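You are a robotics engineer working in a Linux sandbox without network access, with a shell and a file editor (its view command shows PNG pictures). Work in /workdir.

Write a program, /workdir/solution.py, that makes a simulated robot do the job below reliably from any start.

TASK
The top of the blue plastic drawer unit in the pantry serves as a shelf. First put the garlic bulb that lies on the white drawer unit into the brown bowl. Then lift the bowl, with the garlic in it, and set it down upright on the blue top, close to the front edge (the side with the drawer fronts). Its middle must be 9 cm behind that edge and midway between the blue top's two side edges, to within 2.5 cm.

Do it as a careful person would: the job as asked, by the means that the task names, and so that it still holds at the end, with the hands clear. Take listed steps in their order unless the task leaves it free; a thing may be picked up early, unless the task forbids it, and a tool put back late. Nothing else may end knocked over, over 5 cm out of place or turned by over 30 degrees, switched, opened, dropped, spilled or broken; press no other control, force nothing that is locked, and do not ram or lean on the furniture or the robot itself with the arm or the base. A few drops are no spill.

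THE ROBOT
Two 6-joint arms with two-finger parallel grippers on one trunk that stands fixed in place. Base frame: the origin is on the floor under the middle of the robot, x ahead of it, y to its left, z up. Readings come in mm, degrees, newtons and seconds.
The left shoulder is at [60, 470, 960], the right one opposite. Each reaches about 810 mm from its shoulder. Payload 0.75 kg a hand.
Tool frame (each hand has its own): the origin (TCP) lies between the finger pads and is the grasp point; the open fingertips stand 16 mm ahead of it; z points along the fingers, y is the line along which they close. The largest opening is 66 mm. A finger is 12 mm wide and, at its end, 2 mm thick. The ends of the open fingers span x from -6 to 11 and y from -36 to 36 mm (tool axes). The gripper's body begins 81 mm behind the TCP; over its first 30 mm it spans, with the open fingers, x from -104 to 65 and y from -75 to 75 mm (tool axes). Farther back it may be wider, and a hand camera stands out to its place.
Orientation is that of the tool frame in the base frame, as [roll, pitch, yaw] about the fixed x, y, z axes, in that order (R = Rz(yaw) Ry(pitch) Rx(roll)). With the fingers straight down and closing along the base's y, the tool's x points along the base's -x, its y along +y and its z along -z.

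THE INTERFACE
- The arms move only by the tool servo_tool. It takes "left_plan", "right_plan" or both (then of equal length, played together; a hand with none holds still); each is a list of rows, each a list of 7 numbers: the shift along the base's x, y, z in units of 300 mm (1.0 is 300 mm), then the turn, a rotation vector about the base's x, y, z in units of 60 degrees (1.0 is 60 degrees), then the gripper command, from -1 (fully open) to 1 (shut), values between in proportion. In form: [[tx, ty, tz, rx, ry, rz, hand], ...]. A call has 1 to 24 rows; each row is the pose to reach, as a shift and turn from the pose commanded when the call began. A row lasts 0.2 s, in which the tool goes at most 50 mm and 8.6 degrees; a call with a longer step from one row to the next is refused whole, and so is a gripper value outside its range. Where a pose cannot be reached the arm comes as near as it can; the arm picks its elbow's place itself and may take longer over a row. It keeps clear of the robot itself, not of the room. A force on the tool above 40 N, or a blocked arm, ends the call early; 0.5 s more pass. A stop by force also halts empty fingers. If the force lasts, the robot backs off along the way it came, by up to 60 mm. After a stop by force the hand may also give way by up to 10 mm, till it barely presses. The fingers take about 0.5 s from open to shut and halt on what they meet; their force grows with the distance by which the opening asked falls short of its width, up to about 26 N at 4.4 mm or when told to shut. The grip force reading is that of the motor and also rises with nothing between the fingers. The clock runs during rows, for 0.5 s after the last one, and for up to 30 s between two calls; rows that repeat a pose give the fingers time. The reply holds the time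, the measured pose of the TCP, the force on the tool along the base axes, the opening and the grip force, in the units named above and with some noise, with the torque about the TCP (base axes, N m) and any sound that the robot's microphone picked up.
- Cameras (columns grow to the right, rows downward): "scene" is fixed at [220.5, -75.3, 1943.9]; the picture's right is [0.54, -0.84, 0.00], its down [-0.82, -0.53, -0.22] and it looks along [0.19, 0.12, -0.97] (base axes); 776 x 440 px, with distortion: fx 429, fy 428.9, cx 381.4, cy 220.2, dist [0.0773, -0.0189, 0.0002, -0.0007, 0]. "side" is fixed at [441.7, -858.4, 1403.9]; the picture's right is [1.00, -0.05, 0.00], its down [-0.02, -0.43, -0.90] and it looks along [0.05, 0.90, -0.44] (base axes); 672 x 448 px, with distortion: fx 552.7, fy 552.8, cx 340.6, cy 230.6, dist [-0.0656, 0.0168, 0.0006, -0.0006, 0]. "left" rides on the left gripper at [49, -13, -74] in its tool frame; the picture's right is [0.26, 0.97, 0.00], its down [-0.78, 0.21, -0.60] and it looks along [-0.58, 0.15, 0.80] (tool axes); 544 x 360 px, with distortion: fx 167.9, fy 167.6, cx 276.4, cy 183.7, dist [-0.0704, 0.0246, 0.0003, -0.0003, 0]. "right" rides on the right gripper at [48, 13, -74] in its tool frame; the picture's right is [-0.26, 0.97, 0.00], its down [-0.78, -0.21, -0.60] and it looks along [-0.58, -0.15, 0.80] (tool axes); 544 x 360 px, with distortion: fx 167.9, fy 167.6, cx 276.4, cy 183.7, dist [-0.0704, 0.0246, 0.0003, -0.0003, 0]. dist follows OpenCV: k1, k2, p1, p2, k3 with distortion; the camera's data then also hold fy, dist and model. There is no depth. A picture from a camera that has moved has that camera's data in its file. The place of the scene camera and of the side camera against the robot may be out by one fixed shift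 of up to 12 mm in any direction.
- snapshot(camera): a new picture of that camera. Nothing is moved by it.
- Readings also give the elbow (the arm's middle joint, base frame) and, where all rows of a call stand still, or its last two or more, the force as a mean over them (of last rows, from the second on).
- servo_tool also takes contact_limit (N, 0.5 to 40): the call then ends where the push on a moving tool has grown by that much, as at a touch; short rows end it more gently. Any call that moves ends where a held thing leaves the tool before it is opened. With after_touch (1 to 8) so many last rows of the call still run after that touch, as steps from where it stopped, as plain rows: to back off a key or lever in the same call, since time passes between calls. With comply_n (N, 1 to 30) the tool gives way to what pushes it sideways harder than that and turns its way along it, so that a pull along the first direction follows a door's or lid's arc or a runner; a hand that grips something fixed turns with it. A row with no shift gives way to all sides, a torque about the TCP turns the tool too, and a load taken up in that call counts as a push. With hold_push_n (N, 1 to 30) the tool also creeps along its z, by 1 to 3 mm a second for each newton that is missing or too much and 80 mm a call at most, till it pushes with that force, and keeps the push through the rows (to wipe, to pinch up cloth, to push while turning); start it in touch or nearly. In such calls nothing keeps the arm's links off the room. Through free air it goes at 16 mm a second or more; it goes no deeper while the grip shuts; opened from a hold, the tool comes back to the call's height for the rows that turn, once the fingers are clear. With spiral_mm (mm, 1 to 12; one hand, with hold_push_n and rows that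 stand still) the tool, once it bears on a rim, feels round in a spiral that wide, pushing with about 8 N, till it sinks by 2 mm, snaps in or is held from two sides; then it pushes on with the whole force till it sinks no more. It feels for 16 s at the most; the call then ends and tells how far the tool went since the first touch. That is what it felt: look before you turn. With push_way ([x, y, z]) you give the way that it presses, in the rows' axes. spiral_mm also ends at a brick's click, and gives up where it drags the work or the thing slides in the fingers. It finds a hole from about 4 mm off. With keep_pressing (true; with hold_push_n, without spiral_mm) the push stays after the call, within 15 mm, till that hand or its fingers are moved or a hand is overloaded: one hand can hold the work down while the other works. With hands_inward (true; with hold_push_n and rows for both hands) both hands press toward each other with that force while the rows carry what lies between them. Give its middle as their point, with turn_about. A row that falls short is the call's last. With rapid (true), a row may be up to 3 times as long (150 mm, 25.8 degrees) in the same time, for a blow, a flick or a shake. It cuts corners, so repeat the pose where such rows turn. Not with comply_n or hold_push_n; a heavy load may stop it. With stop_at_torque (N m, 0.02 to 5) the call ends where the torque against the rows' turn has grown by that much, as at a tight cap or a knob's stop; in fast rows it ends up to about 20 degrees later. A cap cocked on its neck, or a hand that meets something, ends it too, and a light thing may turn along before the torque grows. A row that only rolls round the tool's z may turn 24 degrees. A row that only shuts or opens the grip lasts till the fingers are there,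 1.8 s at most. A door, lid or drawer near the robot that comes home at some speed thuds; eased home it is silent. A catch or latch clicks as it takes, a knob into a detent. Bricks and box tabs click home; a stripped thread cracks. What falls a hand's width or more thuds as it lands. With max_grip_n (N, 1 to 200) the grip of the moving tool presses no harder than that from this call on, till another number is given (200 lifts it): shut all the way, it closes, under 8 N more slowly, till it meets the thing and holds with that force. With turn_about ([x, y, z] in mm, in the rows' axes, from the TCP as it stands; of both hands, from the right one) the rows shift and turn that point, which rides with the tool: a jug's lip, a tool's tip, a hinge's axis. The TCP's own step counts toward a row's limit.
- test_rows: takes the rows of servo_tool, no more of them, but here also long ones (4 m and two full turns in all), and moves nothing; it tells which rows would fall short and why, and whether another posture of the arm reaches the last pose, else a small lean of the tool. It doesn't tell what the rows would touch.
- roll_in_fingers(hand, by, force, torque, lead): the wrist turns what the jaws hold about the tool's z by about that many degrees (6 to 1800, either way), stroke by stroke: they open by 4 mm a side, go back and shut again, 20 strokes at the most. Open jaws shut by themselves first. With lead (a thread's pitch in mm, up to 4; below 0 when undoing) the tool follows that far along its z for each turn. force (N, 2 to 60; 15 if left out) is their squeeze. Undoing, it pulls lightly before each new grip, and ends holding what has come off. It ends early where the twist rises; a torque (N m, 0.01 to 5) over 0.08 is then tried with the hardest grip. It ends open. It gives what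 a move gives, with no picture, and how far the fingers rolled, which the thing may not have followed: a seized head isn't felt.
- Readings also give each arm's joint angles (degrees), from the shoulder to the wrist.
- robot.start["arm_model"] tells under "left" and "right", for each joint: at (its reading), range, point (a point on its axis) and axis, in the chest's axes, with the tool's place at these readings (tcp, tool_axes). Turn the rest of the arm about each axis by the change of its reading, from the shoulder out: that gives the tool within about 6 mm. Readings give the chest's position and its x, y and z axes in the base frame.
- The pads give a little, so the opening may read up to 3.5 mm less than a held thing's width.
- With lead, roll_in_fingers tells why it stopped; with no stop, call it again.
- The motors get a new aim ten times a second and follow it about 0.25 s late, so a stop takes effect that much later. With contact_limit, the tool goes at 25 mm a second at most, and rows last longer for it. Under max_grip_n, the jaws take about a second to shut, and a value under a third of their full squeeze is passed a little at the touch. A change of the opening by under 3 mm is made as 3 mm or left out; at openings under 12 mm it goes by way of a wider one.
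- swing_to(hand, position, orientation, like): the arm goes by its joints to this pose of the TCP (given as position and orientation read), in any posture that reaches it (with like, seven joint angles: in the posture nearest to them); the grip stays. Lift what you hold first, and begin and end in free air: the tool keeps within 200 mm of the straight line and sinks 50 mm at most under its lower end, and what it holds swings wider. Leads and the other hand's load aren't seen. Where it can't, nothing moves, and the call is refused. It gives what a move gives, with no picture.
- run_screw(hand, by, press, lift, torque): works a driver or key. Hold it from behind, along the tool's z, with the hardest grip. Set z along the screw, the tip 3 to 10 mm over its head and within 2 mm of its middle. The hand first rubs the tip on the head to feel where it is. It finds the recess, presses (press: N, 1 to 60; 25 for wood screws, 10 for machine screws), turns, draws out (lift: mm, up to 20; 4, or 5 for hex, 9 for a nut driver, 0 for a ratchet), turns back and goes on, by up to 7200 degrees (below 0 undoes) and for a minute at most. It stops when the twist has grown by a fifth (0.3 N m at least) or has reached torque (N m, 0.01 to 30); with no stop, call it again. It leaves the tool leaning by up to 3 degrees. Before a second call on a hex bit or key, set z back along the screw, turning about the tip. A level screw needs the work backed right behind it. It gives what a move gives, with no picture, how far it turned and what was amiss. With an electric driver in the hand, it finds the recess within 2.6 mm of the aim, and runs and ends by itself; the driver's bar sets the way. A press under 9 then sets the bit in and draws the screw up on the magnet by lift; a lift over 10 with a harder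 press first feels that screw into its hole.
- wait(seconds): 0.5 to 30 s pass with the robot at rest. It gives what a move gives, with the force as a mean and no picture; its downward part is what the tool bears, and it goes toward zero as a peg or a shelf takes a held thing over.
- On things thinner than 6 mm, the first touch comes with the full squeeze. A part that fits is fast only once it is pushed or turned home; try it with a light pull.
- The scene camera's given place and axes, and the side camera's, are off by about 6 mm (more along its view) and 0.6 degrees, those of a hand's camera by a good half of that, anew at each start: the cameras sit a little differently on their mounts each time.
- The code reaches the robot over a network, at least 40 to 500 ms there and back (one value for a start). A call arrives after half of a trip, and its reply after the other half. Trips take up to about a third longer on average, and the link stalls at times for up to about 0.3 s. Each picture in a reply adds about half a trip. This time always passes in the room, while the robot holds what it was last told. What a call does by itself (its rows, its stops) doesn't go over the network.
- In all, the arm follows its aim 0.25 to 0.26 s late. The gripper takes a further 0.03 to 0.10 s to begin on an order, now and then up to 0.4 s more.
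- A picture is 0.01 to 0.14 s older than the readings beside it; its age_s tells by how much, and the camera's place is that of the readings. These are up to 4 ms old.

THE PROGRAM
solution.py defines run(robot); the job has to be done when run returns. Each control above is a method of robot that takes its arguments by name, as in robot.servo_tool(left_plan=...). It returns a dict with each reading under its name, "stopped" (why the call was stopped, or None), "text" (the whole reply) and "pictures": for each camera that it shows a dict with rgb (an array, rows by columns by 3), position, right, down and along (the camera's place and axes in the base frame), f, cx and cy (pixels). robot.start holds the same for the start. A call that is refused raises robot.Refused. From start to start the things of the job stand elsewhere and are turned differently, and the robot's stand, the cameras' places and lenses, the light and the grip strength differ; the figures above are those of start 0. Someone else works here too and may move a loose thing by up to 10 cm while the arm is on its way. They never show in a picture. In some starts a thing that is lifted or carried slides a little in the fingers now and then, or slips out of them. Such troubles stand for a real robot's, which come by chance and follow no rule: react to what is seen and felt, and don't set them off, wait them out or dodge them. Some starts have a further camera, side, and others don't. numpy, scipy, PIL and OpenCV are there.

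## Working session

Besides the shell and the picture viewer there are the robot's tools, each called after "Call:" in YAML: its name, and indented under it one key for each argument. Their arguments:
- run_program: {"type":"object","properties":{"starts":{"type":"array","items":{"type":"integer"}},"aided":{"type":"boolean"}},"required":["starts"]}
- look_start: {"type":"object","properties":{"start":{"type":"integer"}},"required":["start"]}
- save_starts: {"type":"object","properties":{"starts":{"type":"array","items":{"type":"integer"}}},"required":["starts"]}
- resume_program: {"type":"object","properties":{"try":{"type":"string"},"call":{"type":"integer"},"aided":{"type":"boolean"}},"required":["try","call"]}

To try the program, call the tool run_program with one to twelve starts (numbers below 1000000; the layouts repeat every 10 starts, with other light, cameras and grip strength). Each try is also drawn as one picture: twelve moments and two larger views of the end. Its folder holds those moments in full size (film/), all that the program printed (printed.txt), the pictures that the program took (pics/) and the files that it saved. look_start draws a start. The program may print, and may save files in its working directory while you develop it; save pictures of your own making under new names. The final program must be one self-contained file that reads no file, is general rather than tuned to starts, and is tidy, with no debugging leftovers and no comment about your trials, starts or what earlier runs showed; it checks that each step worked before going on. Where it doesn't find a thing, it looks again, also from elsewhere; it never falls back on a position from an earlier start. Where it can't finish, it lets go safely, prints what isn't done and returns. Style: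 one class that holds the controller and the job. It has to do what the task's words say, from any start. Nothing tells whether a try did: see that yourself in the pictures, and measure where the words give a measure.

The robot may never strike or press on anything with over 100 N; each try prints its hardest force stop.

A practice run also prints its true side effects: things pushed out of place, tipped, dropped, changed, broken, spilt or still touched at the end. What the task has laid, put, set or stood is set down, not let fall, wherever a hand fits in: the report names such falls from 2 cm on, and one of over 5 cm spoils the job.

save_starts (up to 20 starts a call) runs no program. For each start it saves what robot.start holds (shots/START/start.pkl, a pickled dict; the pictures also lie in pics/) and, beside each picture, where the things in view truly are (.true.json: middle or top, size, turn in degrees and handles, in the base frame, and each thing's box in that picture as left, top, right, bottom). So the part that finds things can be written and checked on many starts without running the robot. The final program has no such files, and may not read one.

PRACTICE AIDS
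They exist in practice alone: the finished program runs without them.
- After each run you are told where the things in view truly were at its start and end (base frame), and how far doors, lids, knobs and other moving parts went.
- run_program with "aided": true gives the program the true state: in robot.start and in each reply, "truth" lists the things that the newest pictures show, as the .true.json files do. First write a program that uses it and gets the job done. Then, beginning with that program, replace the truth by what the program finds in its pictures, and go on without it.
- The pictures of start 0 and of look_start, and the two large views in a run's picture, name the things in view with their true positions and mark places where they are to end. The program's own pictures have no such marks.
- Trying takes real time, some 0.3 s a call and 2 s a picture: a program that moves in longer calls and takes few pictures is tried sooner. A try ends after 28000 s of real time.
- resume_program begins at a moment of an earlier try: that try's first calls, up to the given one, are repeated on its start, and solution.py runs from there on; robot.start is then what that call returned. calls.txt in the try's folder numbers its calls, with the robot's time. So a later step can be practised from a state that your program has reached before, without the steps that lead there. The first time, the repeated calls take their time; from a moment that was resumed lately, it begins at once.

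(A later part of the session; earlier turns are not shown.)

View /workdir/runs/031_start196429/film.png

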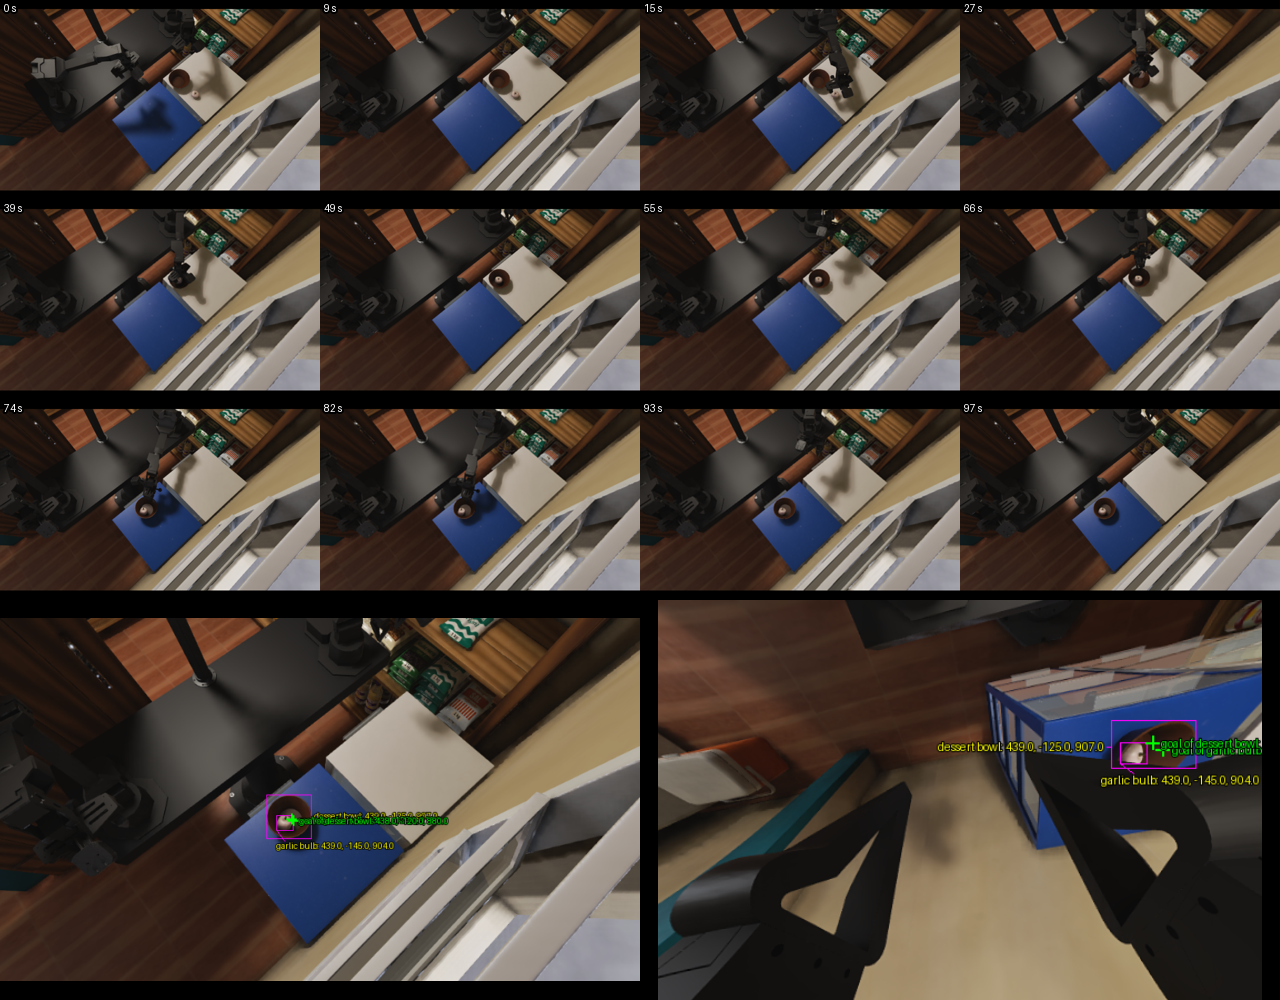

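Call:
run_program:
  starts: [604170,257391,871642,449033,732584,160925,998316,385757,526868,213409,674521,840138]

```text
start 604170: the program ran to its end; ended at 102 s after 62 calls; force stops 0; side effects: none; picture: runs/032_start604170/film.png
truly, at the start (base frame, mm): garlic bulb middle [602.0, 263.0, 898.0], turned 59.0 degrees; dessert bowl middle [436.0, 281.0, 907.0], turned 178.0 degrees; party drawers top top [495.0, -120.0, 880.0], turned -90.0 degrees; top drawer tower drawer middle [487.0, 300.0, 729.0], slid to -0.0 (shut 0.0, open 304.0); milk powder tin middle [417.0, 224.0, 725.0], turned 106.0 degrees; milk powder tin middle [566.0, 375.0, 725.0], turned 94.0 degrees; milk powder tin middle [567.0, 226.0, 725.0], turned 172.0 degrees; top party drawers party drawer middle [487.0, -120.0, 729.0], slid to 0.0 (shut 0.0, open 304.0)
truly, at the end (base frame, mm): garlic bulb middle [404.0, -137.0, 905.0], turned 6.0 degrees; dessert bowl middle [389.0, -117.0, 907.0], turned 141.0 degrees; party drawers top top [495.0, -120.0, 880.0], turned -90.0 degrees
truly, parts that move: top drawer tower drawer slides from 0 (shut) to 304 (open) mm: -0 at the start, -0 to -0 on the way, -0 at the end; top party drawers party drawer slides from 0 (shut) to 304 (open) mm: 0 at the start, 0 to 0 on the way, 0 at the end; second drawer tower drawer slides from 0 (shut) to 304 (open) mm: 0 at the start, 0 to 0 on the way, 0 at the end; second party drawers party drawer slides from 0 (shut) to 304 (open) mm: 0 at the start, 0 to 0 on the way, 0 at the end
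Done: the bowl stands 4 mm from its place, with the garlic in it.

start 257391: the program ran to its end; ended at 177 s after 95 calls; force stops 0; side effects: none; picture: runs/032_start257391/film.png
truly, at the start (base frame, mm): garlic bulb middle [672.0, 250.0, 898.0], turned 56.0 degrees; dessert bowl middle [504.0, 188.0, 907.0], turned 23.0 degrees; party drawers top top [545.0, -120.0, 880.0], turned -90.0 degrees; milk powder tin middle [467.0, 224.0, 725.0], turned 106.0 degrees; top party drawers party drawer middle [537.0, -120.0, 729.0], slid to 0.0 (shut 0.0, open 304.0)
truly, at the end (base frame, mm): garlic bulb middle [426.0, -113.0, 902.0], turned 50.0 degrees; dessert bowl middle [439.0, -116.0, 907.0], turned -8.0 degrees; party drawers top top [545.0, -120.0, 880.0], turned -90.0 degrees
truly, parts that move: top party drawers party drawer slides from 0 (shut) to 304 (open) mm: 0 at the start, 0 to 0 on the way, 0 at the end; top drawer tower drawer slides from 0 (shut) to 304 (open) mm: -0 at the start, -0 to -0 on the way, -0 at the end; second drawer tower drawer slides from 0 (shut) to 304 (open) mm: 0 at the start, 0 to 0 on the way, 0 at the end; second party drawers party drawer slides from 0 (shut) to 304 (open) mm: 0 at the start, 0 to 0 on the way, 0 at the end
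Trying again: the bowl has moved.
The bowl leaves no room to grip the garlic: moving it aside.
Done: the bowl stands 5 mm from its place, with the garlic in it.

start 871642: the program ran to its end; ended at 108 s after 62 calls; force stops 0; side effects: none; picture: runs/032_start871642/film.png
truly, at the start (base frame, mm): garlic bulb middle [521.0, 219.0, 898.0], turned -132.0 degrees; dessert bowl middle [405.0, 261.0, 907.0], turned -89.0 degrees; party drawers top top [495.0, -120.0, 880.0], turned -90.0 degrees; top drawer tower drawer middle [487.0, 300.0, 729.0], slid to -0.0 (shut 0.0, open 304.0)
truly, at the end (base frame, mm): garlic bulb middle [396.0, -101.0, 904.0], turned -150.0 degrees; dessert bowl middle [386.0, -119.0, 907.0], turned -107.0 degrees; party drawers top top [495.0, -120.0, 880.0], turned -90.0 degrees
truly, parts that move: top drawer tower drawer slides from 0 (shut) to 304 (open) mm: -0 at the start, -0 to -0 on the way, -0 at the end; top party drawers party drawer slides from 0 (shut) to 304 (open) mm: 0 at the start, 0 to 0 on the way, 0 at the end; second drawer tower drawer slides from 0 (shut) to 304 (open) mm: 0 at the start, 0 to 0 on the way, 0 at the end; second party drawers party drawer slides from 0 (shut) to 304 (open) mm: 0 at the start, 0 to 0 on the way, 0 at the end
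Done: the bowl stands 3 mm from its place, with the garlic in it.

start 449033: the program ran to its end; ended at 101 s after 63 calls; force stops 0; side effects: none; picture: runs/032_start449033/film.png
truly, at the start (base frame, mm): garlic bulb middle [647.0, 134.0, 898.0], turned -55.0 degrees; dessert bowl middle [416.0, 210.0, 907.0], turned 11.0 degrees; party drawers top top [495.0, -120.0, 880.0], turned -90.0 degrees; milk powder tin middle [417.0, 224.0, 725.0], turned 106.0 degrees; top drawer tower drawer middle [487.0, 300.0, 729.0], slid to -0.0 (shut 0.0, open 304.0); milk powder tin middle [567.0, 226.0, 725.0], turned 172.0 degrees; milk powder tin middle [566.0, 375.0, 725.0], turned 94.0 degrees; top party drawers party drawer middle [487.0, -120.0, 729.0], slid to 0.0 (shut 0.0, open 304.0)
truly, at the end (base frame, mm): garlic bulb middle [374.0, -112.0, 902.0], turned -67.0 degrees; dessert bowl middle [390.0, -117.0, 907.0], turned -15.0 degrees; party drawers top top [495.0, -120.0, 880.0], turned -90.0 degrees
truly, parts that move: top drawer tower drawer slides from 0 (shut) to 304 (open) mm: -0 at the start, -0 to -0 on the way, -0 at the end; top party drawers party drawer slides from 0 (shut) to 304 (open) mm: 0 at the start, 0 to 0 on the way, 0 at the end; second drawer tower drawer slides from 0 (shut) to 304 (open) mm: 0 at the start, 0 to 0 on the way, 0 at the end; second party drawers party drawer slides from 0 (shut) to 304 (open) mm: 0 at the start, 0 to 0 on the way, 0 at the end
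Done: the bowl stands 1 mm from its place, with the garlic in it.

start 732584: the program ran to its end; ended at 101 s after 60 calls; force stops 0; side effects: none; picture: runs/032_start732584/film.png
truly, at the start (base frame, mm): garlic bulb middle [585.0, 205.0, 898.0], turned -135.0 degrees; dessert bowl middle [423.0, 259.0, 907.0], turned 71.0 degrees; party drawers top top [495.0, -120.0, 880.0], turned -90.0 degrees; milk powder tin middle [417.0, 224.0, 725.0], turned 106.0 degrees; top drawer tower drawer middle [487.0, 300.0, 729.0], slid to -0.0 (shut 0.0, open 304.0); milk powder tin middle [567.0, 226.0, 725.0], turned 172.0 degrees; milk powder tin middle [566.0, 375.0, 725.0], turned 94.0 degrees; pantry window lever middle [650.0, -685.0, 1327.0], turned to 25.0 degrees (shut 0.0, open 60.0)
truly, at the end (base frame, mm): garlic bulb middle [381.0, -116.0, 902.0], turned -166.0 degrees; dessert bowl middle [391.0, -121.0, 907.0], turned 44.0 degrees; party drawers top top [495.0, -120.0, 880.0], turned -90.0 degrees
truly, parts that move: top drawer tower drawer slides from 0 (shut) to 304 (open) mm: -0 at the start, -0 to -0 on the way, -0 at the end; pantry window lever turns from 0 (shut) to 60 (open) degrees: 25 at the start, 25 to 25 on the way, 25 at the end; top party drawers party drawer slides from 0 (shut) to 304 (open) mm: 0 at the start, 0 to 0 on the way, 0 at the end; second drawer tower drawer slides from 0 (shut) to 304 (open) mm: 0 at the start, 0 to 0 on the way, 0 at the end; second party drawers party drawer slides from 0 (shut) to 304 (open) mm: 0 at the start, 0 to 0 on the way, 0 at the end
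Done: the bowl stands 2 mm from its place, with the garlic in it.

start 160925: the program ran to its end; ended at 106 s after 63 calls; force stops 0; side effects: none; picture: runs/032_start160925/film.png
truly, at the start (base frame, mm): garlic bulb middle [591.0, 320.0, 898.0], turned 90.0 degrees; dessert bowl middle [441.0, 311.0, 907.0], turned 161.0 degrees; party drawers top top [495.0, -70.0, 880.0], turned -90.0 degrees; pantry window lever middle [650.0, -635.0, 1327.0], turned to 25.0 degrees (shut 0.0, open 60.0)
truly, at the end (base frame, mm): garlic bulb middle [387.0, -68.0, 902.0], turned 31.0 degrees; dessert bowl middle [387.0, -71.0, 907.0], turned 136.0 degrees; party drawers top top [495.0, -70.0, 880.0], turned -90.0 degrees; pantry window lever middle [650.0, -635.0, 1327.0], turned to 25.0 degrees (shut 0.0, open 60.0)
truly, parts that move: pantry window lever turns from 0 (shut) to 60 (open) degrees: 25 at the start, 25 to 25 on the way, 25 at the end; top drawer tower drawer slides from 0 (shut) to 304 (open) mm: -0 at the start, -0 to -0 on the way, -0 at the end; second drawer tower drawer slides from 0 (shut) to 304 (open) mm: 0 at the start, 0 to 0 on the way, 0 at the end; top party drawers party drawer slides from 0 (shut) to 304 (open) mm: 0 at the start, 0 to 0 on the way, 0 at the end; second party drawers party drawer slides from 0 (shut) to 304 (open) mm: 0 at the start, 0 to 0 on the way, 0 at the end
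Done: the bowl stands 2 mm from its place, with the garlic in it.

start 998316: the program ran to its end; ended at 102 s after 65 calls; force stops 0; side effects: none; picture: runs/032_start998316/film.png
truly, at the start (base frame, mm): garlic bulb middle [700.0, 313.0, 898.0], turned -114.0 degrees; dessert bowl middle [452.0, 290.0, 907.0], turned 22.0 degrees; party drawers top top [545.0, -70.0, 880.0], turned -90.0 degrees; top party drawers party drawer middle [537.0, -70.0, 729.0], slid to 0.0 (shut 0.0, open 304.0)
truly, at the end (base frame, mm): garlic bulb middle [433.0, -66.0, 902.0], turned -145.0 degrees; dessert bowl middle [440.0, -69.0, 907.0], turned -11.0 degrees; party drawers top top [545.0, -70.0, 880.0], turned -90.0 degrees
truly, parts that move: top party drawers party drawer slides from 0 (shut) to 304 (open) mm: 0 at the start, 0 to 0 on the way, 0 at the end; top drawer tower drawer slides from 0 (shut) to 304 (open) mm: -0 at the start, -0 to -0 on the way, -0 at the end; second drawer tower drawer slides from 0 (shut) to 304 (open) mm: 0 at the start, 0 to 0 on the way, 0 at the end; second party drawers party drawer slides from 0 (shut) to 304 (open) mm: 0 at the start, 0 to 0 on the way, 0 at the end
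Done: the bowl stands 2 mm from its place, with the garlic in it.

start 385757: the program ran to its end; ended at 95 s after 61 calls; force stops 0; side effects: none; picture: runs/032_start385757/film.png
truly, at the start (base frame, mm): garlic bulb middle [604.0, 133.0, 898.0], turned 150.0 degrees; dessert bowl middle [427.0, 249.0, 907.0], turned 88.0 degrees; party drawers top top [495.0, -120.0, 880.0], turned -90.0 degrees; top drawer tower drawer middle [487.0, 300.0, 729.0], slid to -0.0 (shut 0.0, open 304.0); milk powder tin middle [417.0, 224.0, 725.0], turned 106.0 degrees; milk powder tin middle [566.0, 375.0, 725.0], turned 94.0 degrees; top party drawers party drawer middle [487.0, -120.0, 729.0], slid to 0.0 (shut 0.0, open 304.0)
truly, at the end (base frame, mm): garlic bulb middle [380.0, -116.0, 902.0], turned 160.0 degrees; dessert bowl middle [388.0, -123.0, 907.0], turned 63.0 degrees; party drawers top top [495.0, -120.0, 880.0], turned -90.0 degrees
truly, parts that move: top drawer tower drawer slides from 0 (shut) to 304 (open) mm: -0 at the start, -0 to -0 on the way, -0 at the end; top party drawers party drawer slides from 0 (shut) to 304 (open) mm: 0 at the start, 0 to 0 on the way, 0 at the end; second drawer tower drawer slides from 0 (shut) to 304 (open) mm: 0 at the start, 0 to 0 on the way, 0 at the end; second party drawers party drawer slides from 0 (shut) to 304 (open) mm: 0 at the start, 0 to 0 on the way, 0 at the end
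Done: the bowl stands 4 mm from its place, with the garlic in it.

start 526868: the program ran to its end; ended at 115 s after 62 calls; force stops 0; side effects: none; picture: runs/032_start526868/film.png
truly, at the start (base frame, mm): garlic bulb middle [660.0, 191.0, 898.0], turned -159.0 degrees; dessert bowl middle [403.0, 265.0, 907.0], turned -109.0 degrees; party drawers top top [495.0, -70.0, 880.0], turned -90.0 degrees; milk powder tin middle [417.0, 274.0, 725.0], turned 106.0 degrees; top drawer tower drawer middle [487.0, 350.0, 729.0], slid to -0.0 (shut 0.0, open 304.0)
truly, at the end (base frame, mm): garlic bulb middle [377.0, -69.0, 902.0], turned 176.0 degrees; dessert bowl middle [391.0, -72.0, 907.0], turned -132.0 degrees; party drawers top top [495.0, -70.0, 880.0], turned -90.0 degrees
truly, parts that move: top drawer tower drawer slides from 0 (shut) to 304 (open) mm: -0 at the start, -0 to -0 on the way, -0 at the end; top party drawers party drawer slides from 0 (shut) to 304 (open) mm: 0 at the start, 0 to 0 on the way, 0 at the end; second drawer tower drawer slides from 0 (shut) to 304 (open) mm: 0 at the start, 0 to 0 on the way, 0 at the end; second party drawers party drawer slides from 0 (shut) to 304 (open) mm: 0 at the start, 0 to 0 on the way, 0 at the end
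Done: the bowl stands 3 mm from its place, with the garlic in it.

start 213409: the program ran to its end; ended at 105 s after 61 calls; force stops 0; side effects: none; picture: runs/032_start213409/film.png
truly, at the start (base frame, mm): garlic bulb middle [573.0, 178.0, 898.0], turned 127.0 degrees; dessert bowl middle [436.0, 165.0, 907.0], turned -22.0 degrees; party drawers top top [545.0, -120.0, 880.0], turned -90.0 degrees; milk powder tin middle [467.0, 224.0, 725.0], turned 106.0 degrees; top drawer tower drawer middle [537.0, 300.0, 729.0], slid to -0.0 (shut 0.0, open 304.0); milk powder tin middle [617.0, 226.0, 725.0], turned 172.0 degrees; top party drawers party drawer middle [537.0, -120.0, 729.0], slid to 0.0 (shut 0.0, open 304.0)
truly, at the end (base frame, mm): garlic bulb middle [435.0, -120.0, 902.0], turned 133.0 degrees; dessert bowl middle [437.0, -120.0, 907.0], turned -42.0 degrees; party drawers top top [545.0, -120.0, 880.0], turned -90.0 degrees
truly, parts that move: top drawer tower drawer slides from 0 (shut) to 304 (open) mm: -0 at the start, -0 to -0 on the way, -0 at the end; top party drawers party drawer slides from 0 (shut) to 304 (open) mm: 0 at the start, 0 to 0 on the way, 0 at the end; second drawer tower drawer slides from 0 (shut) to 304 (open) mm: 0 at the start, 0 to 0 on the way, 0 at the end; second party drawers party drawer slides from 0 (shut) to 304 (open) mm: 0 at the start, 0 to 0 on the way, 0 at the end
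Done: the bowl stands 2 mm from its place, with the garlic in it.

start 674521: the program ran to its end; ended at 164 s after 92 calls; force stops 0; side effects: none; picture: runs/032_start674521/film.png
truly, at the start (base frame, mm): garlic bulb middle [672.0, 250.0, 898.0], turned 56.0 degrees; dessert bowl middle [504.0, 188.0, 907.0], turned 23.0 degrees; party drawers top top [545.0, -120.0, 880.0], turned -90.0 degrees; milk powder tin middle [467.0, 224.0, 725.0], turned 106.0 degrees; top party drawers party drawer middle [537.0, -120.0, 729.0], slid to 0.0 (shut 0.0, open 304.0); top drawer tower drawer middle [537.0, 300.0, 729.0], slid to -0.0 (shut 0.0, open 304.0)
truly, at the end (base frame, mm): garlic bulb middle [434.0, -119.0, 904.0], turned 53.0 degrees; dessert bowl middle [436.0, -119.0, 907.0], turned -11.0 degrees; party drawers top top [545.0, -120.0, 880.0], turned -90.0 degrees
truly, parts that move: top party drawers party drawer slides from 0 (shut) to 304 (open) mm: 0 at the start, 0 to 0 on the way, 0 at the end; top drawer tower drawer slides from 0 (shut) to 304 (open) mm: -0 at the start, -0 to -0 on the way, -0 at the end; second drawer tower drawer slides from 0 (shut) to 304 (open) mm: 0 at the start, 0 to 0 on the way, 0 at the end; second party drawers party drawer slides from 0 (shut) to 304 (open) mm: 0 at the start, 0 to 0 on the way, 0 at the end
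Trying again: the bowl has moved.
The bowl leaves no room to grip the garlic: moving it aside.
Done: the bowl stands 4 mm from its place, with the garlic in it.

start 840138: the program ran to its end; ended at 109 s after 63 calls; force stops 0; side effects: none; picture: runs/032_start840138/film.png
truly, at the start (base frame, mm): garlic bulb middle [660.0, 191.0, 898.0], turned -159.0 degrees; dessert bowl middle [403.0, 265.0, 907.0], turned -109.0 degrees; party drawers top top [495.0, -70.0, 880.0], turned -90.0 degrees; top party drawers party drawer middle [487.0, -70.0, 729.0], slid to 0.0 (shut 0.0, open 304.0)
truly, at the end (base frame, mm): garlic bulb middle [377.0, -84.0, 904.0], turned 175.0 degrees; dessert bowl middle [388.0, -73.0, 907.0], turned -134.0 degrees; party drawers top top [495.0, -70.0, 880.0], turned -90.0 degrees
truly, parts that move: top party drawers party drawer slides from 0 (shut) to 304 (open) mm: 0 at the start, 0 to 0 on the way, 0 at the end; top drawer tower drawer slides from 0 (shut) to 304 (open) mm: -0 at the start, -0 to -0 on the way, -0 at the end; second drawer tower drawer slides from 0 (shut) to 304 (open) mm: 0 at the start, 0 to 0 on the way, 0 at the end; second party drawers party drawer slides from 0 (shut) to 304 (open) mm: 0 at the start, 0 to 0 on the way, 0 at the end
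Done: the bowl stands 4 mm from its place, with the garlic in it.
```

```bash
cd /workdir; cmp solution.py runs/032_start840138/solution.py && echo "identical to the tested file"; grep -nE "open\(|pickle|truth|FAULT|json|import " solution.py; grep -c "^class " solution.py; grep -n "#" solution.py | grep -iE "start|trial|run " ; python -m pyflakes solution.py 2>/dev/null; wc -l solution.py
```

```text
identical to the tested file
7:from contextlib import suppress
8:from itertools import product
10:import cv2
11:import numpy as np
12:from numpy.linalg import norm
13:from scipy.spatial.transform import Rotation
1
740 solution.py
```

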